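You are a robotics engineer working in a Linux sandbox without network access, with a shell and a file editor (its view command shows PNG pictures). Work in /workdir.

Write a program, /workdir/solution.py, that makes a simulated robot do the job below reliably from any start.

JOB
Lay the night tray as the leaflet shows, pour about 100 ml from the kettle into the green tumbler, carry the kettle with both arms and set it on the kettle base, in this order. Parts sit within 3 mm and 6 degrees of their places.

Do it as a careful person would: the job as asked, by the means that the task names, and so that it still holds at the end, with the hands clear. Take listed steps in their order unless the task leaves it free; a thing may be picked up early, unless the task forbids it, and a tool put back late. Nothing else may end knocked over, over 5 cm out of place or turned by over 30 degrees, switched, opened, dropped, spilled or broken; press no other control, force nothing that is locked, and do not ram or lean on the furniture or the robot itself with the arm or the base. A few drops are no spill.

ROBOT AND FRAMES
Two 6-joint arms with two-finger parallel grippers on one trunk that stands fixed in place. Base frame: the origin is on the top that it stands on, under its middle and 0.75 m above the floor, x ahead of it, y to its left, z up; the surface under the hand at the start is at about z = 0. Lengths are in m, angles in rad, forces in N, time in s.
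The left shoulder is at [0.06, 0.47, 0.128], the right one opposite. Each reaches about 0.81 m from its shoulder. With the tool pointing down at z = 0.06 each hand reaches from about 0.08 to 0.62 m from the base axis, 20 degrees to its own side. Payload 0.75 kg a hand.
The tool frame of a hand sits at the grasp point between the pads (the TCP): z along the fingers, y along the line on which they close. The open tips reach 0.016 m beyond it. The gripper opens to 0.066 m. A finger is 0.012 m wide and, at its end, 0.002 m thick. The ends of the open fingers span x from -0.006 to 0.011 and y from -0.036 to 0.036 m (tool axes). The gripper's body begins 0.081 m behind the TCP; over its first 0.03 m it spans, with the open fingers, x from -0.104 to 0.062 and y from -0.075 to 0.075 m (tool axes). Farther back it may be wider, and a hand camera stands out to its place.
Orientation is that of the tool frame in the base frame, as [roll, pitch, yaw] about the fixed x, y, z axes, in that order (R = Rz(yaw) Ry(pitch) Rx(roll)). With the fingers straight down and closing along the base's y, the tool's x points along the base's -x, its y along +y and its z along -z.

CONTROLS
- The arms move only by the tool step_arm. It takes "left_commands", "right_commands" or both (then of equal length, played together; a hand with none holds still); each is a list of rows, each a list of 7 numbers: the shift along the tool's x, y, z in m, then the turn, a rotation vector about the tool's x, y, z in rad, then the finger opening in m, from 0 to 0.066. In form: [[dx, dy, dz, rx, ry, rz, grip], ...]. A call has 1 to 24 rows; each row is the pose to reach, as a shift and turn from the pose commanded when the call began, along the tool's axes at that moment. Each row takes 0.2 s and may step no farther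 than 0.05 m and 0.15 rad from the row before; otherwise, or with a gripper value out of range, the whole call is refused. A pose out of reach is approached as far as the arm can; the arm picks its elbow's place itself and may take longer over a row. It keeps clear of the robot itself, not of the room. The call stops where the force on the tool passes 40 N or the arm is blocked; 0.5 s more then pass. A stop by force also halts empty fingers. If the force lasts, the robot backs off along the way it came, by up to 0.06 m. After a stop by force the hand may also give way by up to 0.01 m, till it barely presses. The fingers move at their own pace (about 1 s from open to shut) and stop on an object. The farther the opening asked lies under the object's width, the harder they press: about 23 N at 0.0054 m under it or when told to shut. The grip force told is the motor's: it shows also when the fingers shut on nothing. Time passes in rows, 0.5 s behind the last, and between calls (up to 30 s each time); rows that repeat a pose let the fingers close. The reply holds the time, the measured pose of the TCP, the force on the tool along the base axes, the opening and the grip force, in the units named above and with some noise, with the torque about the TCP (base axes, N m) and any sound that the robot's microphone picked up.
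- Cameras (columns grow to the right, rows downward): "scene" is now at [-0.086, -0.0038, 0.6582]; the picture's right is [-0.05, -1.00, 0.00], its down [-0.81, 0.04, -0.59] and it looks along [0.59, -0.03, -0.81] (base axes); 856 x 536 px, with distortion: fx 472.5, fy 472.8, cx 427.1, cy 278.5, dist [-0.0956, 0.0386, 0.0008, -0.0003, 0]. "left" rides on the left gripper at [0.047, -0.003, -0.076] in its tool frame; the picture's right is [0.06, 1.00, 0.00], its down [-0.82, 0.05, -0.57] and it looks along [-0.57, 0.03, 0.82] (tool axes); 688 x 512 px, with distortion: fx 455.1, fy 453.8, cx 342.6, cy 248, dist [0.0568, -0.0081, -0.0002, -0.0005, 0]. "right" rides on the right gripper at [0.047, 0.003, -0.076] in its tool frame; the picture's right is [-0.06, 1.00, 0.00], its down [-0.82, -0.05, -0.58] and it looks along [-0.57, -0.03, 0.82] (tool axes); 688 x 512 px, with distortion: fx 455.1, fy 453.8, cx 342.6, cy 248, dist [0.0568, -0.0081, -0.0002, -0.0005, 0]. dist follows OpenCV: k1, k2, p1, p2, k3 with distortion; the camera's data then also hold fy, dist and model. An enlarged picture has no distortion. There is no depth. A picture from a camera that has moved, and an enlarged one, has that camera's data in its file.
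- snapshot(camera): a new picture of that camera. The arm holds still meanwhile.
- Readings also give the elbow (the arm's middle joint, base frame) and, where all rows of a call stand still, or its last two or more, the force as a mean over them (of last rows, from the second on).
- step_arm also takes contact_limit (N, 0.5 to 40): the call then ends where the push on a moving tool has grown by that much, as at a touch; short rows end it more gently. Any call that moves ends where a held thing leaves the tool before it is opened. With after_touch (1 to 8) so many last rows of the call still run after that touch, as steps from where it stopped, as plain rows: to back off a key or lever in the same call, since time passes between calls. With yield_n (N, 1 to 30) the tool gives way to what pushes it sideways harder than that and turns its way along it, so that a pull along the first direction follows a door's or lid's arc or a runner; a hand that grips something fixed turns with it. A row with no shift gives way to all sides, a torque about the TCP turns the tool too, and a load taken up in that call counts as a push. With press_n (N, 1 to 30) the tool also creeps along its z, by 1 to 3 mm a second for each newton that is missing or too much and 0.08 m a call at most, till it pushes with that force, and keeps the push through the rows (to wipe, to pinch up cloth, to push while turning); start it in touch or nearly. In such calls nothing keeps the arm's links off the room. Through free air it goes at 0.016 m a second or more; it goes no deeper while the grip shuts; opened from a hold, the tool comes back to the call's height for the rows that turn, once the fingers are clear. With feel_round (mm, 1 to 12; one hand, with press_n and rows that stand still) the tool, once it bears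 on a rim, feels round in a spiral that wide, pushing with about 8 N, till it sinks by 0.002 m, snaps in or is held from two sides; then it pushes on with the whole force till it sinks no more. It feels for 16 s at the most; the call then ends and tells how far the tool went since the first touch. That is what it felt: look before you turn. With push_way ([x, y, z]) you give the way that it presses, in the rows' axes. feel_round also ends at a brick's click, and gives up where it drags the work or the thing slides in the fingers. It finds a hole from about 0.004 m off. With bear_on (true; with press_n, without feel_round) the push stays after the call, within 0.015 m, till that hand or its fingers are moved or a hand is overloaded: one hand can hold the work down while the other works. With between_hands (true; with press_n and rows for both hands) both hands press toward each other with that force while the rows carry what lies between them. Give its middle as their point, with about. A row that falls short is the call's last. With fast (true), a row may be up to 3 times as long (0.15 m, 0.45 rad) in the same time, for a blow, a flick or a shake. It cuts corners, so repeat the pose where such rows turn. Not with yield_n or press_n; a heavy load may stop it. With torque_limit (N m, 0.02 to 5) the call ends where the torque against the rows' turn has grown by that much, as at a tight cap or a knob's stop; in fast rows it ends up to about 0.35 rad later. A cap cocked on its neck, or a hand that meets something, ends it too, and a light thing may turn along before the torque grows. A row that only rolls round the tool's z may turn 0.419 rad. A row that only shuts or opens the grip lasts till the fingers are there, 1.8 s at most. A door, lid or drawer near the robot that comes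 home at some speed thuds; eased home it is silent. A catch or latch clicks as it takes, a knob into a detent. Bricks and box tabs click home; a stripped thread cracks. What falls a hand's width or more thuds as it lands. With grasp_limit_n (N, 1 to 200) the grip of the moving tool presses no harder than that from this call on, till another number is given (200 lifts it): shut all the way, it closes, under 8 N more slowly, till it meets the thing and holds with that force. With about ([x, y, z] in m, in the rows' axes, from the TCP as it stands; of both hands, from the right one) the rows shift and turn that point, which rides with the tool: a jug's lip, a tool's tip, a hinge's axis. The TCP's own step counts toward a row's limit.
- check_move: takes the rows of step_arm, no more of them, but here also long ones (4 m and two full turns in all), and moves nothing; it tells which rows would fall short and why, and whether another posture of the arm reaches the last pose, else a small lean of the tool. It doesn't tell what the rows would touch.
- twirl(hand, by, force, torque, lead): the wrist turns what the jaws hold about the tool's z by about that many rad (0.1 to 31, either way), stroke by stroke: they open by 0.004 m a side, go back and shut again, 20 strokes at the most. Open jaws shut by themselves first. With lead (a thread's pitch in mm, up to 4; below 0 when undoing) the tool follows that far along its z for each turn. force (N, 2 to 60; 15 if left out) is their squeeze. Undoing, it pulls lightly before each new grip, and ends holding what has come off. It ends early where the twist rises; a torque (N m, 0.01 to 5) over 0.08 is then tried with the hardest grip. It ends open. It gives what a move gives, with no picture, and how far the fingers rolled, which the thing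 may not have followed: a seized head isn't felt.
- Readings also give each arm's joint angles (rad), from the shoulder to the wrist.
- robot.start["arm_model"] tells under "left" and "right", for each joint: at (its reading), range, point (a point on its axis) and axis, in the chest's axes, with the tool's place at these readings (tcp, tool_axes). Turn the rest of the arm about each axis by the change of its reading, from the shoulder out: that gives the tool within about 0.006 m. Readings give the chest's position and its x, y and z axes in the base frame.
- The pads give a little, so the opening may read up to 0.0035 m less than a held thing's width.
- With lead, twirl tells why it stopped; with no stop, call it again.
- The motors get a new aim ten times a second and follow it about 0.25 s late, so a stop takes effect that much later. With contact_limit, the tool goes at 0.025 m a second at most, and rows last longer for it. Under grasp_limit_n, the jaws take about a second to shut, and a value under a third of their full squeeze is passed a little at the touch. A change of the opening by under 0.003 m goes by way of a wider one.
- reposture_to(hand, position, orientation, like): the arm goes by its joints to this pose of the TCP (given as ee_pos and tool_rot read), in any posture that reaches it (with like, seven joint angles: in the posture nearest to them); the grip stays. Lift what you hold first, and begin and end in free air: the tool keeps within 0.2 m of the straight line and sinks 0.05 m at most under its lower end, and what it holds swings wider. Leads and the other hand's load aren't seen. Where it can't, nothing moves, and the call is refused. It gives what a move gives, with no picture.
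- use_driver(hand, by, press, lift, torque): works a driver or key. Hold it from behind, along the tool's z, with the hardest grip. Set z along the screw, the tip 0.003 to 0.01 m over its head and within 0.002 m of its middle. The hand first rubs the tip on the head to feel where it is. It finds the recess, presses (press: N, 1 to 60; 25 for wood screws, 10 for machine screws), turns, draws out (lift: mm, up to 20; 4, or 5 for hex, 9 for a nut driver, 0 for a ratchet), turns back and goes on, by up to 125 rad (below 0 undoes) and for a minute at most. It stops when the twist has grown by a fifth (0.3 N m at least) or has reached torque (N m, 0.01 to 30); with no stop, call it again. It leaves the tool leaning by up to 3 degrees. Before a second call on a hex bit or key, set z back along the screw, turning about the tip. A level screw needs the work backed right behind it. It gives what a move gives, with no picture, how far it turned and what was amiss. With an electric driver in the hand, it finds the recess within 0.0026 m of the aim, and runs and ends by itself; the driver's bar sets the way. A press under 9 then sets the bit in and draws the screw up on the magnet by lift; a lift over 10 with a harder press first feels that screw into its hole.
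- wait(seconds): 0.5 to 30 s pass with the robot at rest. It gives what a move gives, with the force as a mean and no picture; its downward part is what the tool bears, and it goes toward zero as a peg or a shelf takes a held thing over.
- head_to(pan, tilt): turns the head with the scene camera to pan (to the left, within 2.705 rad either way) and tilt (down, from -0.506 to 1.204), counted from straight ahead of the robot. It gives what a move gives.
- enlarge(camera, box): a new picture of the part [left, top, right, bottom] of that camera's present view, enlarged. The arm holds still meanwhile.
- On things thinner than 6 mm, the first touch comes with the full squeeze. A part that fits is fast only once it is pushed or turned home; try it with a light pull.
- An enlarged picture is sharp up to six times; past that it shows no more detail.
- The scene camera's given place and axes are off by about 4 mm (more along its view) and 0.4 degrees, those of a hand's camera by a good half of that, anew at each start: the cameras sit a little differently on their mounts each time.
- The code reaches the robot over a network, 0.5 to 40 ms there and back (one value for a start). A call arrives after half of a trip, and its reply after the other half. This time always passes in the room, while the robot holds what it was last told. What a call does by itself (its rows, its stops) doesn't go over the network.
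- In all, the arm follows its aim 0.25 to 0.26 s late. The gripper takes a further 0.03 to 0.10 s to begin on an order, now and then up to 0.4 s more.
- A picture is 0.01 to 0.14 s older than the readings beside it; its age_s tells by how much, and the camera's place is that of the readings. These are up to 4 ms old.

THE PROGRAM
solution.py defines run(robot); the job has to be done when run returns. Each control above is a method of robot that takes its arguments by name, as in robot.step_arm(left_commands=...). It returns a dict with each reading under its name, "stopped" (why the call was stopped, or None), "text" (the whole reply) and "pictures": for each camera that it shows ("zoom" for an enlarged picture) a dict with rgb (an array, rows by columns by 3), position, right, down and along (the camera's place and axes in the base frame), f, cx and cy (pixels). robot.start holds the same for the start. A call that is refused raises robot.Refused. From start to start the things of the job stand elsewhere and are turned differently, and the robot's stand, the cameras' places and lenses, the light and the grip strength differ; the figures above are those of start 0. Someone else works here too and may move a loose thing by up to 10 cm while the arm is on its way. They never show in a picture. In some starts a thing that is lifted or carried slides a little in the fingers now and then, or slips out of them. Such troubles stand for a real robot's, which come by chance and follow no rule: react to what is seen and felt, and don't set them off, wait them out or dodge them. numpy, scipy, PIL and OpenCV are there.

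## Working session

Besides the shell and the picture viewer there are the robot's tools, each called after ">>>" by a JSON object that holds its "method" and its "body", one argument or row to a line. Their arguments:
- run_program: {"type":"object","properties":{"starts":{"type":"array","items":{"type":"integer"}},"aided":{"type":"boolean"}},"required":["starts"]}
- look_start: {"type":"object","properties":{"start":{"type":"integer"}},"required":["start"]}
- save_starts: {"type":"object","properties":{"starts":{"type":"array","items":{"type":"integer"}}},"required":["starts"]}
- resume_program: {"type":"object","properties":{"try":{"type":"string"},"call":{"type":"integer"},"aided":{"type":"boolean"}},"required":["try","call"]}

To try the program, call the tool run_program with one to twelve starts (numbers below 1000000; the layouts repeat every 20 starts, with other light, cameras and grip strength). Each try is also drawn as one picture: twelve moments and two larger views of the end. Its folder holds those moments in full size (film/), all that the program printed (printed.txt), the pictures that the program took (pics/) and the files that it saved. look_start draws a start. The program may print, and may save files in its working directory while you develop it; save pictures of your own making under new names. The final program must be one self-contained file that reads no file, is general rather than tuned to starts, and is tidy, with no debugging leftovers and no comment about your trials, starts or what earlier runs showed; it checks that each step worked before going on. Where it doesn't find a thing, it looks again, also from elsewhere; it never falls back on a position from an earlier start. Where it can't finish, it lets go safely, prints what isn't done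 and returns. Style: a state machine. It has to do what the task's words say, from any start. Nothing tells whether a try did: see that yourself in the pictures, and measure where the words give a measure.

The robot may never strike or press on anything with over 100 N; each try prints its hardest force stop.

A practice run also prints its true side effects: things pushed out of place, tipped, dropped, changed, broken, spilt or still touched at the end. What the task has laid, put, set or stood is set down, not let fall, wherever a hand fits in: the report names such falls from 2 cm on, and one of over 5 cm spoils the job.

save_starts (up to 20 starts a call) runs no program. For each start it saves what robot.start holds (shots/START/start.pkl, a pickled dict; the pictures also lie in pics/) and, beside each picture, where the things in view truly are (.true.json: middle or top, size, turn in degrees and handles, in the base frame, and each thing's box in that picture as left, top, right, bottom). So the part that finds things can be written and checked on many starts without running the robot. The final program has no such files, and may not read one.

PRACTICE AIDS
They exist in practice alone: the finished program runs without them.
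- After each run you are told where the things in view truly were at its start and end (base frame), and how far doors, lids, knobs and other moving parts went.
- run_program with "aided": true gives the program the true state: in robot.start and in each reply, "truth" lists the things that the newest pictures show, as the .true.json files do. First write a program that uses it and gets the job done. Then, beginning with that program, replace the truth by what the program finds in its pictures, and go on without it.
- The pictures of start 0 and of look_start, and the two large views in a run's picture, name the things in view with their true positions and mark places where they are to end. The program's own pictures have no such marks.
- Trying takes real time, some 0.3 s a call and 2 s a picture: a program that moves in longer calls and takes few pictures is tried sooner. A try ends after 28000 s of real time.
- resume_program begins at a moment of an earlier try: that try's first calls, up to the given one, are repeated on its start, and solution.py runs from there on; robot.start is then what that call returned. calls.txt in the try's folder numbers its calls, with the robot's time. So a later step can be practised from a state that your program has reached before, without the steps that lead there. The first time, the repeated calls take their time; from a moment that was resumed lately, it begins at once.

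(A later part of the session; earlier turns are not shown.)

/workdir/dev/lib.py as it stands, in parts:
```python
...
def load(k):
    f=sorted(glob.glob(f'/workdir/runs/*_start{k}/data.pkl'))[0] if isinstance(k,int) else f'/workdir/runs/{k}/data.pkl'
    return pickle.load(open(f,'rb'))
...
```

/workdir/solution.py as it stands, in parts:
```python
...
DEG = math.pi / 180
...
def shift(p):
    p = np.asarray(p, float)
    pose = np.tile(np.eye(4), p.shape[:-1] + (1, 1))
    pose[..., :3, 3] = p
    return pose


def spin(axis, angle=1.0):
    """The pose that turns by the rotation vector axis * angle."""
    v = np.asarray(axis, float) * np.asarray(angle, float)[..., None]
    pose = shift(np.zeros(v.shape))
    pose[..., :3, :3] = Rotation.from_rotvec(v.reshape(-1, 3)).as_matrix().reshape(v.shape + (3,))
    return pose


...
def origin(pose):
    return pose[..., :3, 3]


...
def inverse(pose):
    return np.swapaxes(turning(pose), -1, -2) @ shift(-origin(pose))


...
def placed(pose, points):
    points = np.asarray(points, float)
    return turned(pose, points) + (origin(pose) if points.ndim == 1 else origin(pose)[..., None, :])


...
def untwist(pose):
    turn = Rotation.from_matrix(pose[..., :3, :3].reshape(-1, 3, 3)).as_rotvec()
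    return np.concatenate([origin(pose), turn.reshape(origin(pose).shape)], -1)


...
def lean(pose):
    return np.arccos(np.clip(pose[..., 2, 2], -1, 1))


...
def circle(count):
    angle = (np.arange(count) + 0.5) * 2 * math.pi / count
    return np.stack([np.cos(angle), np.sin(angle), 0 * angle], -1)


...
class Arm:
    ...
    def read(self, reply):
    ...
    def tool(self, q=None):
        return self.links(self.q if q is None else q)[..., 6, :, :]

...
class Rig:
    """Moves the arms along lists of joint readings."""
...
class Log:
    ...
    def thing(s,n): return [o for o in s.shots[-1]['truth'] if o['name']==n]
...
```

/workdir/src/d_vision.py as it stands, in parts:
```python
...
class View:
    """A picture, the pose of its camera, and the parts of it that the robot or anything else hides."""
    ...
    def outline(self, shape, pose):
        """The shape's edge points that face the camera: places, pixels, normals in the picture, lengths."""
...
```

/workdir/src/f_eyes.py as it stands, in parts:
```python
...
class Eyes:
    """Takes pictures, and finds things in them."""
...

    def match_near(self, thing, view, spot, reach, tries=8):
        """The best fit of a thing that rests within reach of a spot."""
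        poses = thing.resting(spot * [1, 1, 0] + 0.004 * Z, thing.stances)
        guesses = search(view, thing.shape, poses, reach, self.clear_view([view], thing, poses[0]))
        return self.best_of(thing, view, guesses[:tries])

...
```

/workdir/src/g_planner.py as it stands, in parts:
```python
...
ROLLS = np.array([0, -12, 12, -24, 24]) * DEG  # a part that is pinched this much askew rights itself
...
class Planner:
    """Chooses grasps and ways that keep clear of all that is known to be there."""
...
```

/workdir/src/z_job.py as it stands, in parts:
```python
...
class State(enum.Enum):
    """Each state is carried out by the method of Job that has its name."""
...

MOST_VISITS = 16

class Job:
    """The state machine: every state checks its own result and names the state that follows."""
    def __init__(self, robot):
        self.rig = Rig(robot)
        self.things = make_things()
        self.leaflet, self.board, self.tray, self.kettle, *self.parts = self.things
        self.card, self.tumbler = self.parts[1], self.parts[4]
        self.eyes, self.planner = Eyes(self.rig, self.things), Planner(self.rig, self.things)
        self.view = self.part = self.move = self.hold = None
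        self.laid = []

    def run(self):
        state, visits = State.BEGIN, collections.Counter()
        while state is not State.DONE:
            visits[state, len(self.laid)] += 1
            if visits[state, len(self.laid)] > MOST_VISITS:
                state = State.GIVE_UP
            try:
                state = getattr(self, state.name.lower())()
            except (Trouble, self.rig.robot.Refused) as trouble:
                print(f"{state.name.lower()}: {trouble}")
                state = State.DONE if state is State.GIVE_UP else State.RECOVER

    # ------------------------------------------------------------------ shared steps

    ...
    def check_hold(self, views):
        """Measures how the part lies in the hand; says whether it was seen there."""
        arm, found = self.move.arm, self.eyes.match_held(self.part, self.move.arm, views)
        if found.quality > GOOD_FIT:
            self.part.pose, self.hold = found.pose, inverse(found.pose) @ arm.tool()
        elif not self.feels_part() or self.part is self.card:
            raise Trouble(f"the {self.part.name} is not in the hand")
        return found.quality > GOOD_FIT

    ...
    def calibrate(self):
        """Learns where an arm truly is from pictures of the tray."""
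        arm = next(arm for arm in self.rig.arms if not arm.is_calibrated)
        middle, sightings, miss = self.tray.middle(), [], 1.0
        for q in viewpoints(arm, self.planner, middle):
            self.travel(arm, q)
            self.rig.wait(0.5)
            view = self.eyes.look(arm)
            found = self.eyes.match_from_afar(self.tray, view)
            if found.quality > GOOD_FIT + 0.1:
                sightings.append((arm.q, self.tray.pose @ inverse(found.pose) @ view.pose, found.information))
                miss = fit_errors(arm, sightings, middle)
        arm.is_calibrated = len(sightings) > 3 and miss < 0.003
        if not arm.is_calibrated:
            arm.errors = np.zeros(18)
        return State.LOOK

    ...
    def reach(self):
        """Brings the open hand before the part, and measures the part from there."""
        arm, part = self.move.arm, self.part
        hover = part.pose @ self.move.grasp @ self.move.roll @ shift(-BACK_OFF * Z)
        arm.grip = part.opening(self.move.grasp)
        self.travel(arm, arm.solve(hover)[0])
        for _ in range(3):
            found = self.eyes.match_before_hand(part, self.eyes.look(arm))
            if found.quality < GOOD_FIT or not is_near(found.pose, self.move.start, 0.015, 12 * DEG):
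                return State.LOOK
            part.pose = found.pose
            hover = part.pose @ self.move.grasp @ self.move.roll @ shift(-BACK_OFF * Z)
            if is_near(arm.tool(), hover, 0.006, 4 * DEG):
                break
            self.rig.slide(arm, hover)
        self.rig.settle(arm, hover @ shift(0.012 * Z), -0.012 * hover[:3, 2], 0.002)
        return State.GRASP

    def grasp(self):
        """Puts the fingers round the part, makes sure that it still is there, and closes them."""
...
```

```bash
cd /workdir; ls runs; cat runs/011_start20/calls.txt | head -20; ls runs/011_start20/pics | head -8; cat dev/t3.py; cat dev/old_kettle.py
```

```text
002_start0
003_start0
004_start29
004_start9
005_start9
006_start9
007_start29
007_start9
008_start9
009_start9
010_start9
011_start20
011_start21
011_start22
011_start23
011_start24
011_start25
011_start26
011_start27
011_start28
011_start30
011_start31
011_start32
012_start33
012_start35
012_start36
012_start37
012_start39
1 1.4 s reposture_to
2 2.7 s reposture_to
3 3.7 s head_to
4 3.7 s snapshot
5 3.8 s enlarge
6 3.8 s enlarge
7 3.9 s enlarge
8 3.9 s enlarge
9 3.9 s enlarge
10 4.0 s enlarge
11 4.0 s enlarge
12 6.7 s head_to
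000_left.json
000_left.png
000_right.json
000_right.png
000_scene.json
000_scene.png
004_scene.json
004_scene.png
from lib import *
NAMES={'leaflet':'night tray leaflet','board':'night board','tray':'bamboo night tray','kettle':'kettle','card holder':'card holder','card':'good night card','tin':'camomile tin','honey jar':'mini honey jar','tumbler':'green tumbler'}
def fakezoom(p,box):
    k=856/(box[2]-box[0]);z=dict(position=p['position'],right=p['right'],down=p['down'],along=p['along'],f=p['f']*k,cx=(p['cx']-box[0])*k,cy=(p['cy']-box[1])*k,rgb=np.zeros((537,856,3)))
    w=View(z);u=np.stack(np.meshgrid(np.arange(856),np.arange(537)),-1).reshape(-1,2);uv=View(p).project(origin(w.pose)+w.rays(u)).reshape(537,856,2).astype(np.float32)
    z['rgb']=cv2.remap(p['rgb'],uv[...,0],uv[...,1],cv2.INTER_LANCZOS4);return z
class Replay:
    def __init__(s,k):
        s.D=load(k);s.start=dict(s.D['shots'][0]['r'],pictures=Fake(k%20).start['pictures']);s.n=0
    def snapshot(s,camera):return dict(pictures={'scene':s.D['shots'][0]['pic']})
    def enlarge(s,camera,box):
        s.n+=1;p=s.D['shots'][0]['pic'];v=View(p);ray=v.rays([(box[0]+box[2])/2,(box[1]+box[3])/2])[0];P=origin(v.pose)+ray*.7
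        for z in s.D['shots'][1:]:
            w=View(z['pic'])
            if norm(w.project(P)-[428,268])<130 and abs(np.log(w.focal[0]/(p['f']*856/(box[2]-box[0]))))<.7:return dict(pictures={'zoom':z['pic']})
        return dict(pictures={'zoom':fakezoom(p,box)})
if __name__=='__main__':
  ims=[];out={};O=pickle.load(open('dev/t1.pkl','rb'))
  last={};mn=Eyes.measure
  def spy(s,t,*a,**k):m=mn(s,t,*a,**k);last.setdefault('m',[]).append(m);return m
  Eyes.measure=spy
  for k in ([int(a) for a in sys.argv[1:]] or ZOOMED):
    r=Replay(k);rig=Rig(r);things=make_things();eyes=Eyes(rig,things);c=camera_pose(r.D['shots'][0]['pic']);eyes.scene_error=inverse(c)@O[k]['C']@c
    v=eyes.overview();T=dict(truth(k%20));T.update({o['name']:o for o in r.D['shots'][0]['truth']});line=str(k);im=None;t0=time.time()
    for t in things:
        if t.name=='card':t.pose=things[1].pose@RACK
        r.n=0;last['m']=[];ok=eyes.find(t,v);o=T.get(NAMES[t.name] if t.name!='kettle' else 'kettle base');q=' '.join(f'{m.quality*100:.0f}/{m.worth*100:.0f}' for m in last['m'][-r.n:])
        if ok:
            im=draw(v,t.shape,t.pose,im);e=norm(((t.middle() if isinstance(t,Part) else origin(t.pose))-o['centre'])[:3 if isinstance(t,Part) else 2])*1e3 if o else -1
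            line+=f"|{t.name[:3]} {q} e{e:.0f}"+(f" t{lean(t.pose)/DEG:.0f}" if lean(t.pose)>.05 else '')+('' if eyes.confirm(t,v) else '?')
        else:line+=f'|{t.name} LOST {q}'
    print(line,round(time.time()-t0));ims.append(im[80:,100:]);out[k]={t.name:t.pose for t in things}
  if len(sys.argv)==1:pickle.dump(out,open('dev/t3.pkl','wb'))
  montage(ims[:4],'v/a.png',2,None)

# ---------------------------------------------------------------------------------- carrying the kettle

# The kettle's frame lies on the table under its axis when it stands on its base; x points to the handle.
KETTLE_WALL = np.array([(78, 20), (76, 60), (70.5, 100), (63, 140), (54, 175), (51, 189)]) * MM
SPOUT = mm(-77, 0, 179)
KETTLE_MIDDLE = mm(3, 0, 80)
KETTLE_WEIGHT = 10.5
KETTLE_BODY = [drum(78, 15, 85), drum(73, 85, 130), drum(65, 130, 170), drum(55, 170, 201),
               block(30, 30, 150, 185, x=-63)]
KETTLE_HANDLE = [block(75, 40, 165, 205, x=85), block(30, 36, 30, 180, x=118)]
KETTLE_POINTS = np.vstack([circle(20) * np.interp(z, *KETTLE_WALL.T[::-1]) + z * Z for z in np.linspace(0.015, 0.189, 10)]
                          + [SPOUT, mm(-66, 0, 162), mm(0, 0, 201), mm(133, 0, 135), mm(122, 0, 60)])
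# Places on the handle for each hand: the point, and the way the handle runs there.
HANDLE_PLACES = {"left": [(mm(68, 0, 188), X)],
                 "right": [(mm(119, 0, 105), unit(mm(-14, 0, -99))), (mm(114, 0, 80), unit(mm(-27, 0, -96)))]}
FIRST_TILT, LAST_TILT = 20 * DEG, 72 * DEG


class Grip:
    """One hand's hold on the handle. The pads let the handle pivot, so the hand need not tilt all the way."""

    def __init__(self, place, swing, pitch, flipped, pivot):
        point, along = place
        across = turned(spin(along, swing), Y)
        self.pose = frame(point, np.cross(across, along), across) @ spin(Y, pitch) @ spin(Z, math.pi * flipped)
        self.pivot = pivot * (-1 if flipped else 1)

    def at(self, tilt):
        return self.pose @ spin(Y, self.pivot * np.minimum(tilt, 45 * DEG))


class Pour:
    """The kettle's way from its base to a tumbler, and the two grips that can follow it."""

    def __init__(self, rig, rest, rim, solids):
        self.rest, self.rim, self.solids = rest, rim, solids
        plans = [self.plan(rig, turn * DEG) for turn in range(-15, 61, 15)]
        cost, self.turn, self.heights, self.grips = min(plans, key=lambda plan: plan[0])
        if not np.isfinite(cost):
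            raise Trouble("no way to pour with both hands")

    def pose(self, tilt):
        """The kettle with its spout over the tumbler."""
        facing = spin(Z, self.turn) @ turning(self.rest)
        height = np.interp(tilt, *self.heights)
        spout = self.rim + turned(facing, 0.008 * X) + height[..., None] * Z
        return shift(spout) @ facing @ spin(Y, -tilt) @ shift(-SPOUT)

    def approach(self):
        """Poses from the base to the start of the pour, with their tilts."""
        lifted, last = shift(0.03 * Z) @ self.rest, self.pose(np.array(FIRST_TILT))
        poses = between(lifted @ shift(KETTLE_MIDDLE), last @ shift(KETTLE_MIDDLE), 12) @ shift(-KETTLE_MIDDLE)
        share = np.arange(1, 13) / 12
        poses[:, 2, 3] += 0.055 * np.sin(math.pi * share)
        poses = np.concatenate([[self.rest, lifted], poses])
        return poses, lean(poses)

    def plan(self, rig, turn):
        tilts = np.linspace(FIRST_TILT, LAST_TILT, 14)
        self.turn, lowest = turn, np.full(len(tilts), 0.25)
        for height in np.arange(0.2, 0.02, -0.005):
            self.heights = tilts, np.full(len(tilts), height)
            points = placed(self.pose(tilts), KETTLE_POINTS)
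            free = (clearance(points, self.solids) > 0.016) & (points[..., 2].min(-1) > 0.03)
            lowest[free] = height
        self.heights = tilts, np.maximum.accumulate(lowest[::-1])[::-1]
        poses, first_tilts = self.approach()
        if clearance(placed(poses[1:], KETTLE_POINTS), self.solids).min() < 0.012:
            return (np.inf,) + 3 * (None,)
        poses, tilts = np.concatenate([poses, self.pose(tilts)]), np.r_[first_tilts, tilts]
        costs, grips = zip(*(self.best_grip(arm, poses, tilts) for arm in rig.arms))
        return sum(costs) + 30 * self.heights[1][6:].mean() + 0.3 * abs(turn), turn, self.heights, dict(zip(rig.arms, grips))

    def best_grip(self, arm, poses, tilts):
        if arm.side == "left":
            choices = itertools.product([0], range(-40, 11, 10), [0, 0.4, 0.8])
        else:
            choices = itertools.product(range(-30, 31, 10), range(-50, 1, 10), [0.4, 0.7, 1, 1.3])
        best = np.inf, None
        for (swing, pitch, pivot), place, flipped in itertools.product(choices, HANDLE_PLACES[arm.side], (0, 1)):
            grip = Grip(place, swing * DEG, pitch * DEG, flipped, pivot)
            held = grip.at(tilts)
            q, room = arm.solve(poses @ held)
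            cost = 0.6 * pivot + (swing / 30) ** 2 + 0.08 / (room.min() + 0.03) + 3 * place[0][2]
            if room.min() < 0 or cost > best[0] or np.abs(np.diff(q, axis=0)).max() > 0.6:
                continue
            points, radii = arm.body(q, 0.05)
            gap = min(clearance(points, self.solids + TRUNK[:2], radii).min(), (points[..., 2] - radii).min())
            own = placed(held, np.vstack([fingers(0.045).reshape(-1, 3), HAND_POINTS]))
            if gap < 0.012 or clearance(own, KETTLE_BODY).min() < 0.002 or clearance(
                    placed(held, HAND_POINTS), KETTLE_HANDLE).min() < 0.012:
                continue
            best = min(best, (cost + 0.02 / gap, grip), key=lambda pair: pair[0])
        return best


class Carrier:
    """Moves the kettle with both hands, and keeps the soft arms from sagging under it."""

    def __init__(self, rig, grips):
        self.rig, self.grips = rig, grips
        self.points = np.array([origin(grips[arm].pose) for arm in rig.arms])
        self.offsets = np.zeros((2, 3))
        self.kettle = self.tilt = None
        self.share = 0.0

    def postures(self, kettle, tilt, share):
        """Joint readings for both arms; also sets the load each one bears."""
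        upper, lower = placed(kettle, self.points)
        span, weight = lower - upper, -share * KETTLE_WEIGHT * Z
        on_lower = np.cross(np.cross(placed(kettle, KETTLE_MIDDLE) - upper, weight), span) / (span @ span)
        on_lower += 0.5 * (weight @ span) / (span @ span) * span
        self.rig.left.load, self.rig.right.load = weight - on_lower, on_lower
        return [arm.solve(shift(offset) @ kettle @ self.grips[arm].at(tilt))[0]
                for arm, offset in zip(self.rig.arms, self.offsets)]

    def move(self, kettle, tilt, share=1.0, step=0.01, gain=0.6):
        """Goes to a pose, bearing this share of the weight, and learns from where the hands come to rest."""
        travel = norm(placed(kettle, KETTLE_POINTS) - placed(self.kettle, KETTLE_POINTS)).max()
        count = 1 + int(travel / step)
        middle = shift(KETTLE_MIDDLE)
        poses = between(self.kettle @ middle, kettle @ middle, count) @ inverse(middle)
        postures = [self.postures(pose, t, share) for pose, t in zip(poses, np.linspace(self.tilt, tilt, count + 1)[1:])]
        self.rig.play(dict(zip(self.rig.arms, zip(*postures))))
        self.kettle, self.tilt, self.share = kettle, tilt, share
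        misses = self.misses()
        self.offsets += gain * misses
        return norm(misses).max()

    def misses(self):
        """How far each hand is from its place, without the part that only stretches the handle."""
        wanted = placed(self.kettle, self.points)
        misses = wanted - [origin(arm.tool()) for arm in self.rig.arms]
        along = unit(wanted[1] - wanted[0])
        return misses - np.outer([-0.5, 0.5], along * ((misses[1] - misses[0]) @ along))

    def felt(self):
        """The kettle's pose as the hands tell it."""
        wanted = placed(self.kettle, self.points)
        hands = wanted - self.misses()
        swing = np.cross(unit(wanted[1] - wanted[0]), unit(hands[1] - hands[0]))
        return shift(hands.mean(0)) @ spin(swing) @ shift(-wanted.mean(0)) @ self.kettle
```

```bash
cd /workdir && cat > dev/trace.py <<'EOF'


# ======== development wrapper (not part of the final program)
import pickle, time, traceback, os, io, sys
np.set_printoptions(precision=1, suppress=True, linewidth=200)
RESUME = None
class Proxy:
    def __init__(s, robot): s.robot, s.n, s.start, s.Refused, s.clock, s.truth, s.calls = robot, 0, robot.start, robot.Refused, 0, None, []
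    def __getattr__(s, name):
        def call(**kw):
            s.n += 1
            try: r = getattr(s.robot, name)(**kw)
            except s.robot.Refused as e:
                note(f'   REFUSED {name} {e}'); raise
            s.clock = r.get('clock', s.clock); s.truth = r.get('truth', s.truth)
            s.calls.append((s.n, name, kw, {k: v for k, v in r.items() if k != 'pictures'},
                            {a.side: dict(aim=a.aim.copy(), trim=a.trim.copy(), way=a.way.copy(), load=a.load.copy(), told=a.told.copy()) for a in TR['job'].rig.arms} if 'job' in TR else None))
            if r.get('stopped'): note(f"   STOP {r['stopped']}")
            if r.get('sound') or 'thud' in r.get('text', ''): note('   SOUND ' + str(r.get('sound') or r['text'][-200:]))
            return r
        return call
TR = {}
def note(*a):
    with open('trace.txt', 'a') as f: print(f"{TR['px'].n:4d}", *a, file=f)
class Pk(pickle.Pickler):
    def persistent_id(s, o):
        if isinstance(o, Proxy): return ('robot',)
        if isinstance(o, type) and globals().get(o.__name__) is o and o.__module__ == Job.__module__: return ('class', o.__name__)
        if isinstance(o, Shape): return ('class', next(k for k, v in globals().items() if v is o))
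        if isinstance(o, View):
            return ('view', o.file, {k: v for k, v in o.__dict__.items() if k not in ('rgb', 'blurs', 'hidden', 'robot')}, np.packbits(o.hidden), np.packbits(o.robot))
        if isinstance(o, dict) and 'pictures' in o: return ('dict', {k: v for k, v in o.items() if k != 'pictures'})
class Unpk(pickle.Unpickler):
    robot = None
    def persistent_load(s, p):
        if p[0] == 'robot': return s.robot
        if p[0] == 'class': return globals()[p[1]]
        if p[0] == 'dict': return p[1]
        v = View.__new__(View); v.__dict__.update(p[2]); v.blurs = {}
        v.rgb = cv2.imread(p[1])[:, :, ::-1].astype(np.float32); h, w = v.rgb.shape[:2]
        v.hidden, v.robot = (np.unpackbits(m)[:h * w].reshape(h, w).copy() for m in p[3:])
        return v
def dump(o, name):
    os.makedirs('st', exist_ok=True)
    with open(f'st/{name}.pkl', 'wb') as f: Pk(f).dump(o)
def undump(path, robot=None):
    u = Unpk(open(path, 'rb')); u.robot = robot; return u.load()
def overlay(tag, thing, found, views):
    os.makedirs('ov', exist_ok=True); ims = []
    for k, view in enumerate(views):
        im = np.clip(view.rgb[:, :, ::-1] * min(2.5, 130 / view.rgb.mean()), 0, 255).astype(np.uint8).copy()
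        im[view.hidden > 0] = im[view.hidden > 0] * 0.75 + np.uint8([40, 0, 40])
        for u in view.outline(thing.shape, shift(found.state[6 + 3 * k:9 + 3 * k]) @ found.pose)[1]:
            if abs(u).max() < 1e4: cv2.circle(im, (int(u[0] * 16), int(u[1] * 16)), 20, (0, 255, 0), -1, cv2.LINE_AA, 4)
        ims.append(im[:512])
    im = np.hstack(ims); cv2.putText(im, f"{TR['px'].n} {tag} {thing.name} q{found.quality:.2f}", (4, 26), 0, .9, (0, 255, 255), 2)
    cv2.imwrite(f"ov/{TR['px'].n:04d}_{tag}_{thing.name.split()[-1]}.jpg", im)
def off(a, b):
    w = untwist(inverse(a) @ b); return f'{w[:3] * 1e3}mm {w[3:] / DEG}deg'
def install():
    look = Eyes.look
    def look2(s, arm=None, box=None):
        v = look(s, arm, box)
        v.file = os.path.abspath(f"pics/{TR['px'].n:03d}_{'zoom' if box else arm.side if arm else 'scene'}.png"); v.truth = TR['px'].truth; return v
    Eyes.look = look2
    depth = [0]
    def spy(name, get):
        f = getattr(Eyes, name)
        def g(s, thing, *a, **k):
            before = thing.pose; top = not depth[0]
            if top and name != 'confirm': dump((s, thing, a, k), f"f{TR['px'].n:04d}_{name}_{thing.name.split()[-1]}")
            depth[0] += 1
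            try: m = f(s, thing, *a, **k)
            finally: depth[0] -= 1
            if top and name == 'confirm':
                if not m: note(f'   not confirmed: {thing.name}')
            elif top:
                note(f"   {name} {thing.name} q{m.quality:.2f} w{m.worth:.2f} seen{m.seen * 1e3:.0f}", off(before, m.pose) if before is not None else (placed(m.pose, thing.shape.middle) * 1e3, f'lean{lean(m.pose) / DEG:.0f}'))
                overlay(name, thing, m, m.views)
            return m
        setattr(Eyes, name, g)
    for name in ('match', 'match_near', 'measure', 'match_from_afar', 'match_before_hand', 'match_held', 'confirm'):
        if name == 'match_near':
            def quiet(s, *a, f=Eyes.match_near, **k):
                depth[0] += 1
                try: return f(s, *a, **k)
                finally: depth[0] -= 1
            Eyes.match_near = quiet
        else: spy(name, None)
    settle = Rig.settle
    def settle2(s, arm, tool, *a, **k):
        n = TR['px'].n; r = settle(s, arm, tool, *a, **k); note(f"   settle {TR['px'].n - n} calls", (origin(arm.tool()) - origin(tool)) * 1e3, untwist(arm.tool() @ inverse(tool))[3:] / DEG); return r
    Rig.settle = settle2
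    grip = Rig.set_grip
    def grip2(s, arms, *a, **k):
        r = grip(s, arms, *a, **k); note('   grip', a, [f"{x.width * 1e3:.1f} {s.reply[x.side + '_gripper_force']}N" for x in arms]); return r
    Rig.set_grip = grip2
    move = Planner.move
    def move2(s, part, *a, **k):
        m = move(s, part, *a, **k)
        note(f'   plan {part.name}', m and f"{m.arm.side} cost{m.cost:.1f} final{int(m.is_final)} lean{180 - lean(m.start @ m.grasp) / DEG:.0f}>{180 - lean(m.goal @ m.grasp) / DEG:.0f} h{m.grasp[2, 3] * 1e3:.0f} roll{untwist(m.roll)[3] / DEG:.0f} from{origin(m.start) * 1e3} to{origin(m.goal) * 1e3}"); return m
    Planner.move = move2
    for state in State:
        if state is State.DONE: continue
        def wrapped(s, f=getattr(Job, state.name.lower()), state=state):
            px = TR['px']; dump((state.name, s), f's{px.n:04d}_{state.name.lower()}')
            note(f"{state.name} {s.part.name if s.part else ''} clock{px.clock:.0f} real{time.time() - TR['t0']:.0f} cpu{time.process_time():.0f}")
            try: return f(s)
            except Trouble as e:
                note('   TROUBLE', e); raise
        setattr(Job, state.name.lower(), wrapped)
def run(robot):
    TR.update(px=Proxy(robot), t0=time.time()); install(); px = TR['px']
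    try:
        if RESUME:
            name, job = undump(RESUME, px); px.n = int(os.path.basename(RESUME)[1:5]); job.state = State[name]
            if 'patch' in globals(): patch(job)
        else: job = Job(px)
        TR['job'] = job
        job.run()
    except Exception:
        note(traceback.format_exc()); print(traceback.format_exc()[-700:])
    finally:
        pickle.dump(px.calls, open('calls.pkl', 'wb')); note(f"END clock{px.clock:.0f} real{time.time() - TR['t0']:.0f} cpu{time.process_time():.0f}")
EOF
cat > dev/build.sh <<'EOF'
#!/bin/bash
# build.sh           -> final program
# build.sh trace [state.pkl] [extra.py] -> with logging (and resuming from a saved state)
cd /workdir
cat src/*.py > solution.py
if [ "$1" = trace ]; then
  cat dev/trace.py >> solution.py
  [ -n "$2" ] && echo "RESUME = '$(realpath $2)'" >> solution.py
  [ -n "$3" ] && cat $3 >> solution.py
fi
python -c "compile(open('solution.py').read(),'s','exec')"
EOF
chmod +x dev/build.sh
python - <<'EOF'
import re
p='/workdir/src/z_job.py';s=open(p).read()
s=s.replace('''        self.laid = []

    def run(self):
        state, visits = State.BEGIN, collections.Counter()
        while state is not State.DONE:
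            visits[state, len(self.laid)] += 1
            if visits[state, len(self.laid)] > MOST_VISITS:
                state = State.GIVE_UP
            try:
                state = getattr(self, state.name.lower())()
            except (Trouble, self.rig.robot.Refused) as trouble:
                print(f"{state.name.lower()}: {trouble}")
                state = State.DONE if state is State.GIVE_UP else State.RECOVER
''','''        self.laid = []
        self.state = State.BEGIN

    def run(self):
        visits = collections.Counter()
        while self.state is not State.DONE:
            visits[self.state, len(self.laid)] += 1
            if visits[self.state, len(self.laid)] > MOST_VISITS:
                self.state = State.GIVE_UP
            try:
                self.state = getattr(self, self.state.name.lower())()
            except (Trouble, self.rig.robot.Refused) as trouble:
                print(f"{self.state.name.lower()}: {trouble}")
                self.state = State.DONE if self.state is State.GIVE_UP else State.RECOVER
''').replace("MOST_VISITS = 16","MOST_VISITS = 6")
open(p,'w').write(s)
p='/workdir/src/g_planner.py';s=open(p).read()
open(p,'w').write(s)
EOF
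python - <<'EOF'
exec(open('/workdir/dev/lib.py').read())
print(spin(X,(0.0,)).shape, spin(X,ROLLS).shape)
EOF
dev/build.sh trace
```

```text
(1, 4, 4) (5, 4, 4)
```

>>> {"method": "run_program", "body": {
  "starts": [49],
  "aided": true
}}

```text
start 49: the program ran to its end; ended at 280 s after 201 calls; force stops 0; side effects: none; picture: runs/013_start49/film.png
truly, at the start (base frame, m): bamboo night tray middle [0.26, 0.16, 0.008], turned -90.0 degrees; green tumbler middle [0.304, -0.026, 0.063], turned -169.0 degrees; camomile tin middle [0.464, 0.047, 0.031], turned 31.0 degrees; mini honey jar middle [0.157, 0.08, 0.023], turned 143.0 degrees; card holder middle [0.225, -0.22, 0.023], turned -90.0 degrees; good night card middle [0.305, -0.22, 0.038], turned -90.0 degrees; kettle middle [0.482, 0.258, 0.108], turned -93.0 degrees; kettle base middle [0.483, 0.285, 0.012], turned -93.0 degrees; kettle lid middle [0.484, 0.286, 0.192], turned to -0.0 degrees (shut 0.0, open 80.0); kettle switch middle [0.478, 0.184, 0.197], turned to 0.0 degrees (shut 0.0, open 14.0); mug middle [0.26, -0.445, 0.043], turned -125.0 degrees; lid middle [0.535, -0.62, 0.21], turned -80.0 degrees; mug middle [0.3, -0.585, 0.043], turned -140.0 degrees; sugar pot middle [0.425, -0.545, 0.021], turned -90.0 degrees; lid middle [0.53, -0.73, 0.21], turned -110.0 degrees; still water bottle middle [0.535, -0.62, 0.107], turned -80.0 degrees
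truly, at the end (base frame, m): bamboo night tray middle [0.26, 0.159, 0.008], turned -90.0 degrees; green tumbler middle [0.304, -0.026, 0.063], turned -169.0 degrees; camomile tin middle [0.464, 0.047, 0.031], turned 31.0 degrees; mini honey jar middle [0.157, 0.08, 0.023], turned 143.0 degrees; card holder middle [0.226, 0.11, 0.02], turned 90.0 degrees; good night card middle [0.193, 0.11, 0.024], turned -57.0 degrees; kettle middle [0.482, 0.258, 0.108], turned -93.0 degrees; kettle base middle [0.483, 0.285, 0.012], turned -93.0 degrees; night board middle [0.265, -0.135, 0.011], turned -90.0 degrees; kettle switch middle [0.478, 0.184, 0.197], turned to 0.0 degrees (shut 0.0, open 14.0); mug middle [0.26, -0.445, 0.043], turned -125.0 degrees; kettle lid middle [0.484, 0.286, 0.192], turned to -0.0 degrees (shut 0.0, open 80.0); mug middle [0.3, -0.585, 0.043], turned -140.0 degrees; middle desk drawer middle [0.12, -0.152, -0.122], slid to 0.0 (shut 0.0, open 0.35); night tray leaflet middle [0.512, -0.275, 0.133], turned -90.0 degrees; glass middle [0.405, 0.444, 0.05], turned -70.0 degrees
truly, parts that move: kettle lid turns from 0 (shut) to 80 (open) degrees: -0 at the start, -0 to -0 on the way, -0 at the end; kettle switch turns from 0 (shut) to 14 (open) degrees: 0 at the start, 0 to 0 on the way, 0 at the end; spray trigger turns from 0 (shut) to 20 (open) degrees: -0 at the start, -0 to -0 on the way, -0 at the end; middle desk drawer slides from 0 (shut) to 350 (open) mm: 0 at the start, 0 to 0 on the way, 0 at the end; left desk drawer slides from 0 (shut) to 350 (open) mm: 0 at the start, 0 to 0 on the way, 0 at the end
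align: the right arm cannot reach along that line
carry: no way to set the card down
align: the card is not in the hand
Not done: laying the card, laying the tin, laying the honey jar, laying the tumbler
```

```bash
cd /workdir && cat runs/013_start49/trace.txt | cut -c1-190
```

```text
   0 BEGIN  clock0 real0 cpu1
   5    measure tray q0.82 w0.82 seen1963 (array([263.8, 159.9,  11.9]), 'lean0')
   6    match tray q0.82 w0.00 seen1964 [ 0.1  0.1 -0. ]mm [0.1 0.1 0. ]deg
   6 LOOK  clock4 real14 cpu3
   8    not confirmed: leaflet
   9    measure leaflet q0.79 w0.78 seen1432 (array([ 492.9, -272.9,  139.2]), 'lean0')
   9    not confirmed: board
  10    measure board q0.68 w0.69 seen1188 (array([ 270.2, -135.6,    4.7]), 'lean0')
  10    not confirmed: kettle
  11    measure kettle q0.51 w0.36 seen1156 (array([483.3, 259.2, 114.9]), 'lean0')
  11    not confirmed: card holder
  12    measure card holder q0.83 w0.45 seen488 (array([ 230.9, -221.2,   24.1]), 'lean0')
  13    not confirmed: tin
  14    measure tin q0.77 w0.68 seen304 (array([469.1,  47.6,  31. ]), 'lean0')
  14    not confirmed: honey jar
  15    measure honey jar q0.74 w0.65 seen402 (array([160.4,  79.5,  22.8]), 'lean0')
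  15    not confirmed: tumbler
  16    measure tumbler q0.78 w0.48 seen509 (array([308.7, -26.1,  64.1]), 'lean0')
  16 CALIBRATE  clock4 real54 cpu18
  19    match_from_afar tray q0.75 w0.00 seen1528 [-8.9 -7.9  3.3]mm [-1.7  1.4  1.9]deg
  23    match_from_afar tray q0.83 w0.00 seen1366 [-6.9  5.2 -0.3]mm [ 0.5 -0.4  0.4]deg
  26    match_from_afar tray q0.77 w0.00 seen1473 [3.  2.7 1.4]mm [-0.3 -0.2  0. ]deg
  30    match_from_afar tray q0.87 w0.00 seen1577 [0.6 0.6 0.4]mm [ 0.3 -0.2 -0. ]deg
  34    match_from_afar tray q0.80 w0.00 seen1513 [-0.   0.2  0.2]mm [ 0.1  0.  -0. ]deg
  37    match_from_afar tray q0.79 w0.00 seen1279 [-0.2 -0.3  0.2]mm [-0.1  0.  -0. ]deg
  37 LOOK  clock70 real128 cpu19
  40    not confirmed: kettle
  41    not confirmed: card
  42    not confirmed: tin
  43 CALIBRATE  clock76 real141 cpu20
  46    match_from_afar tray q0.84 w0.00 seen1406 [  9.6   4.6 -26.7]mm [ 1.8 -3.5 -0.3]deg
  50    match_from_afar tray q0.87 w0.00 seen1605 [ 0.4  0.1 -1.7]mm [ 0.3  0.2 -0.5]deg
  57    match_from_afar tray q0.83 w0.00 seen1404 [-1.   4.6  1.5]mm [ 0.5  0.  -0.3]deg
  61    match_from_afar tray q0.76 w0.00 seen1626 [-0.6  0.4  1.1]mm [ 0.1 -0.  -0. ]deg
  64    match_from_afar tray q0.75 w0.00 seen1814 [ 0.   0.  -0.1]mm [-0.3  0.   0. ]deg
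  67    match_from_afar tray q0.83 w0.00 seen1599 [ 0.1  0.1 -0.2]mm [-0.   0.1  0.1]deg
  67 LOOK  clock134 real221 cpu24
  70    not confirmed: kettle
  71    not confirmed: card
  72 CHOOSE  clock139 real233 cpu24
  73    plan card holder right cost2.3 final1 lean20>20 h30 roll0 from[ 231.  -221.2    8.9] to[229.2 109.6   5. ]
  73 REACH card holder clock139 real234 cpu25
  75    match_before_hand card holder q0.83 w0.00 seen347 [ 0.1  0.5 -0.5]mm [-0.1  0.8  0. ]deg
  76    settle 1 calls [ 0.  -0.4  1.7] [-0.1 -0.1 -0.1]
  76 GRASP card holder clock146 real243 cpu25
  77    settle 1 calls [0.6 0.1 0.5] [0.1 0.1 0.1]
  78    match card holder q0.86 w0.00 seen342 [0.3 0.2 0.4]mm [-0.  -0.2 -0. ]deg
  80    grip (0.0,) ['23.1 33.1N']
  80 LIFT card holder clock151 real252 cpu25
  83    match_held card holder q0.85 w0.00 seen275 [ 0.5 -0.8 -0.3]mm [ 0.1 -0.8  0.3]deg
  83 CARRY card holder clock153 real257 cpu25
  83    plan card holder right cost1.9 final1 lean21>21 h30 roll0 from[ 230.6 -221.    43.3] to[229.2 109.6   5. ]
  86 ALIGN card holder clock166 real280 cpu26
  89    match tray q0.83 w0.00 seen1596 [-0.1  0.   0.4]mm [ 0.1  0.  -0. ]deg
  89    match_held card holder q0.82 w0.00 seen408 [-1.2  0.7  0.2]mm [ 0.5 -0.5  0. ]deg
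  89 INSERT card holder clock167 real285 cpu26
  96    settle 7 calls [1.9 0.5 0.7] [ 0.3 -0.2 -0.1]
 102    match tray q0.83 w0.00 seen998 [0.7 0.3 0.5]mm [0.1 0.1 0.2]deg
 102    match_held card holder q0.81 w0.00 seen341 [-1.4 -0.   0.3]mm [-0.2  0.2 -0. ]deg
 102 RELEASE card holder clock180 real314 cpu26
 104    grip (np.float64(0.04100209929356376),) ['41.2 0.0N']
 105 LOOK card holder clock185 real320 cpu26
 109    not confirmed: kettle
 111    not confirmed: card
 112 CHOOSE card holder clock191 real335 cpu27
 113    plan card right cost1.1 final1 lean20>20 h53 roll0 from[ 311.7 -221.2    8.6] to[229.7 108.8  18. ]
 113 REACH card clock191 real337 cpu27
 115    match_before_hand card q0.86 w0.00 seen157 [ 0.9 -1.3  1. ]mm [-0.1 -0.7  0. ]deg
 116    settle 1 calls [0.4 0.2 0.7] [ 0.1  0.1 -0.2]
 116 GRASP card clock198 real344 cpu27
 119    settle 3 calls [1.  0.9 0.4] [-0.1 -0.   0.2]
 120    match card q0.74 w0.00 seen150 [ 0.3  0.1 -0.1]mm [ 0.  -0.1  0. ]deg
 122    grip (0.0,) ['0.8 32.7N']
 122 LIFT card clock204 real357 cpu27
 125    match_held card q0.68 w0.00 seen391 [-2.2  0.1 -0.9]mm [ 0.2  0.8 -0.3]deg
 125 CARRY card clock206 real363 cpu28
 125    plan card right cost0.6 final1 lean19>19 h54 roll0 from[ 308.9 -222.    44.1] to[229.7 108.8  18. ]
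 127 ALIGN card clock213 real376 cpu28
 130    match tray q0.81 w0.00 seen1635 [-0.2  0.   0.4]mm [-0.   0.1  0. ]deg
 130    match_held card q0.56 w0.00 seen159 [-15.3   0.2   4. ]mm [-0.1 14.6 -0. ]deg
 130    TROUBLE the right arm cannot reach along that line
 130 RECOVER card clock214 real381 cpu28
 133    match_held card q0.62 w0.00 seen179 [-0.4  0.1  1.2]mm [-0.4 -0.1 -0.1]deg
 135 CARRY card clock218 real391 cpu29
 135    plan card None
 135    TROUBLE no way to set the card down
 135 RECOVER card clock218 real391 cpu29
 138    match_held card q0.47 w0.00 seen126 [13.7  1.9 -3.9]mm [  0.5 -17.7   0.3]deg
 140 CARRY card clock222 real400 cpu29
 140    plan card right cost0.5 final1 lean18>22 h54 roll0 from[227.4 111.7 121. ] to[229.7 108.8  18. ]
 141 ALIGN card clock224 real404 cpu29
 144    match tray q0.83 w0.00 seen1673 [-0.   0.   0.1]mm [0.1 0.2 0.1]deg
 144    match_held card q0.54 w0.00 seen156 [ 19.3   0.9 -11.8]mm [  0.2 -19.7   0.4]deg
 147    match tray q0.82 w0.00 seen1726 [-0.2 -0.4  0.4]mm [ 0.  0. -0.]deg
 147    match_held card q0.35 w0.00 seen413 [-17.5  -0.8   2.2]mm [-2.4 15.2  1.8]deg
 147    TROUBLE the card is not in the hand
 147 RECOVER card clock227 real416 cpu30
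 150    match_held card q0.35 w0.00 seen227 [50.7  1.1 22.1]mm [  0.1 -57.5   1. ]deg
 152    grip (np.float64(0.01901943860012572),) ['18.8 0.1N']
 154 LOOK card clock234 real428 cpu30
 157    not confirmed: kettle
 158    not confirmed: card holder
 160    not confirmed: card
 161    measure card q0.27 w0.15 seen633 (array([ 326.1, -477.4,   30.3]), 'lean1')
 162    measure card q0.61 w0.34 seen503 (array([202.8, 115.7,  45.1]), 'lean6')
 162    not confirmed: honey jar
 163 CHOOSE card clock240 real449 cpu32
 164    plan card left cost0.7 final1 lean6>0 h53 roll0 from[205.2 114.   15.2] to[229.8 108.7  18. ]
 164 REACH card clock240 real450 cpu32
 166    match_before_hand card q0.37 w0.00 seen113 [-10.8 -11.6   1.3]mm [0.6 0.2 0.6]deg
 166 LOOK card clock246 real457 cpu32
 169    not confirmed: kettle
 171    not confirmed: tin
 172    not confirmed: honey jar
 173 CHOOSE card clock250 real469 cpu33
 174    plan card left cost0.7 final1 lean6>0 h53 roll0 from[205.3 114.1  15.1] to[229.8 108.7  18. ]
 174 REACH card clock250 real471 cpu33
 176    match_before_hand card q0.42 w0.00 seen104 [10.6 16.  -0. ]mm [ 2.  -1.9  0.5]deg
 176 LOOK card clock254 real477 cpu33
 180    not confirmed: honey jar
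 181 CHOOSE card clock258 real487 cpu33
 182    plan card left cost0.7 final1 lean6>0 h53 roll0 from[205.3 114.1  15. ] to[229.8 108.7  18. ]
 182 REACH card clock258 real489 cpu33
 184    match_before_hand card q0.41 w0.00 seen105 [ 8.4 16.1 -1.3]mm [2.2 0.1 0.5]deg
 184 LOOK card clock263 real495 cpu34
 187    not confirmed: kettle
 189    not confirmed: honey jar
 190 CHOOSE card clock267 real507 cpu34
 191    plan card left cost0.7 final1 lean6>0 h53 roll0 from[205.4 114.1  14.9] to[229.8 108.7  17.9]
 191 REACH card clock267 real508 cpu34
 193    match_before_hand card q0.40 w0.00 seen110 [ 9.7 18.  -1.8]mm [4.  1.8 0.5]deg
 193 LOOK card clock272 real514 cpu34
 197    not confirmed: tin
 198 CHOOSE card clock276 real525 cpu34
 199    plan card left cost0.7 final1 lean6>0 h53 roll0 from[205.4 114.1  14.8] to[229.8 108.7  17.9]
 199 REACH card clock276 real526 cpu34
 201    match_before_hand card q0.42 w0.00 seen108 [10.5 15.9 -1. ]mm [2.2 0.1 0.5]deg
 201 GIVE_UP card clock280 real533 cpu35
 201 END clock280 real533 cpu35
```

```bash
cd /workdir && cat mont.py; cat > dev/ov.py <<'EOF'
# ov.py run cols width pattern...  -> v/a.png
import sys,glob,cv2,numpy as np
run=glob.glob(f'/workdir/runs/{sys.argv[1]}*')[0];cols=int(sys.argv[2]);W=int(sys.argv[3]);fs=[]
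for p in sys.argv[4:]:
    fs+=sorted(glob.glob(f'{run}/pics/{p[1:]}*.png')) if p[0]=='p' else sorted(glob.glob(f'{run}/film/{p[1:]}*.png')) if p[0]=='f' else sorted(glob.glob(f'{run}/ov/{p.zfill(4) if p.isdigit() else p}*.jpg'))
ims=[cv2.imread(f) for f in fs]
ims=[cv2.resize(i,(W,int(i.shape[0]*W/i.shape[1])),interpolation=cv2.INTER_AREA) for i in ims];H=max(i.shape[0] for i in ims)
ims=[np.pad(i,((0,H-i.shape[0]),(0,0),(0,0))) for i in ims]
while len(ims)%cols:ims.append(ims[0]*0)
cv2.imwrite('/workdir/v/a.png',np.vstack([np.hstack(ims[i:i+cols]) for i in range(0,len(ims),cols)]));print([f.split('/')[-1] for f in fs])
EOF
python dev/ov.py 013 1 1400 0125 0130_match_held 0133
```

```text
import sys,cv2,numpy as np
def montage(files,out,cols=2,w=None):
    ims=[cv2.imread(f) if isinstance(f,str) else f for f in files]
    if w: ims=[cv2.resize(i,(w,int(i.shape[0]*w/i.shape[1])),interpolation=cv2.INTER_AREA) for i in ims]
    H=max(i.shape[0] for i in ims);W=max(i.shape[1] for i in ims)
    rows=(len(ims)+cols-1)//cols
    M=np.zeros((rows*H,cols*W,3),np.uint8)
    for k,i in enumerate(ims):
        M[k//cols*H:k//cols*H+i.shape[0],k%cols*W:k%cols*W+i.shape[1]]=i
    cv2.imwrite(out,M)
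if __name__=='__main__':
    montage(sys.argv[4:],sys.argv[1],int(sys.argv[2]),int(sys.argv[3]) or None)
['0125_match_held_card.jpg', '0130_match_held_card.jpg', '0133_match_held_card.jpg']
```

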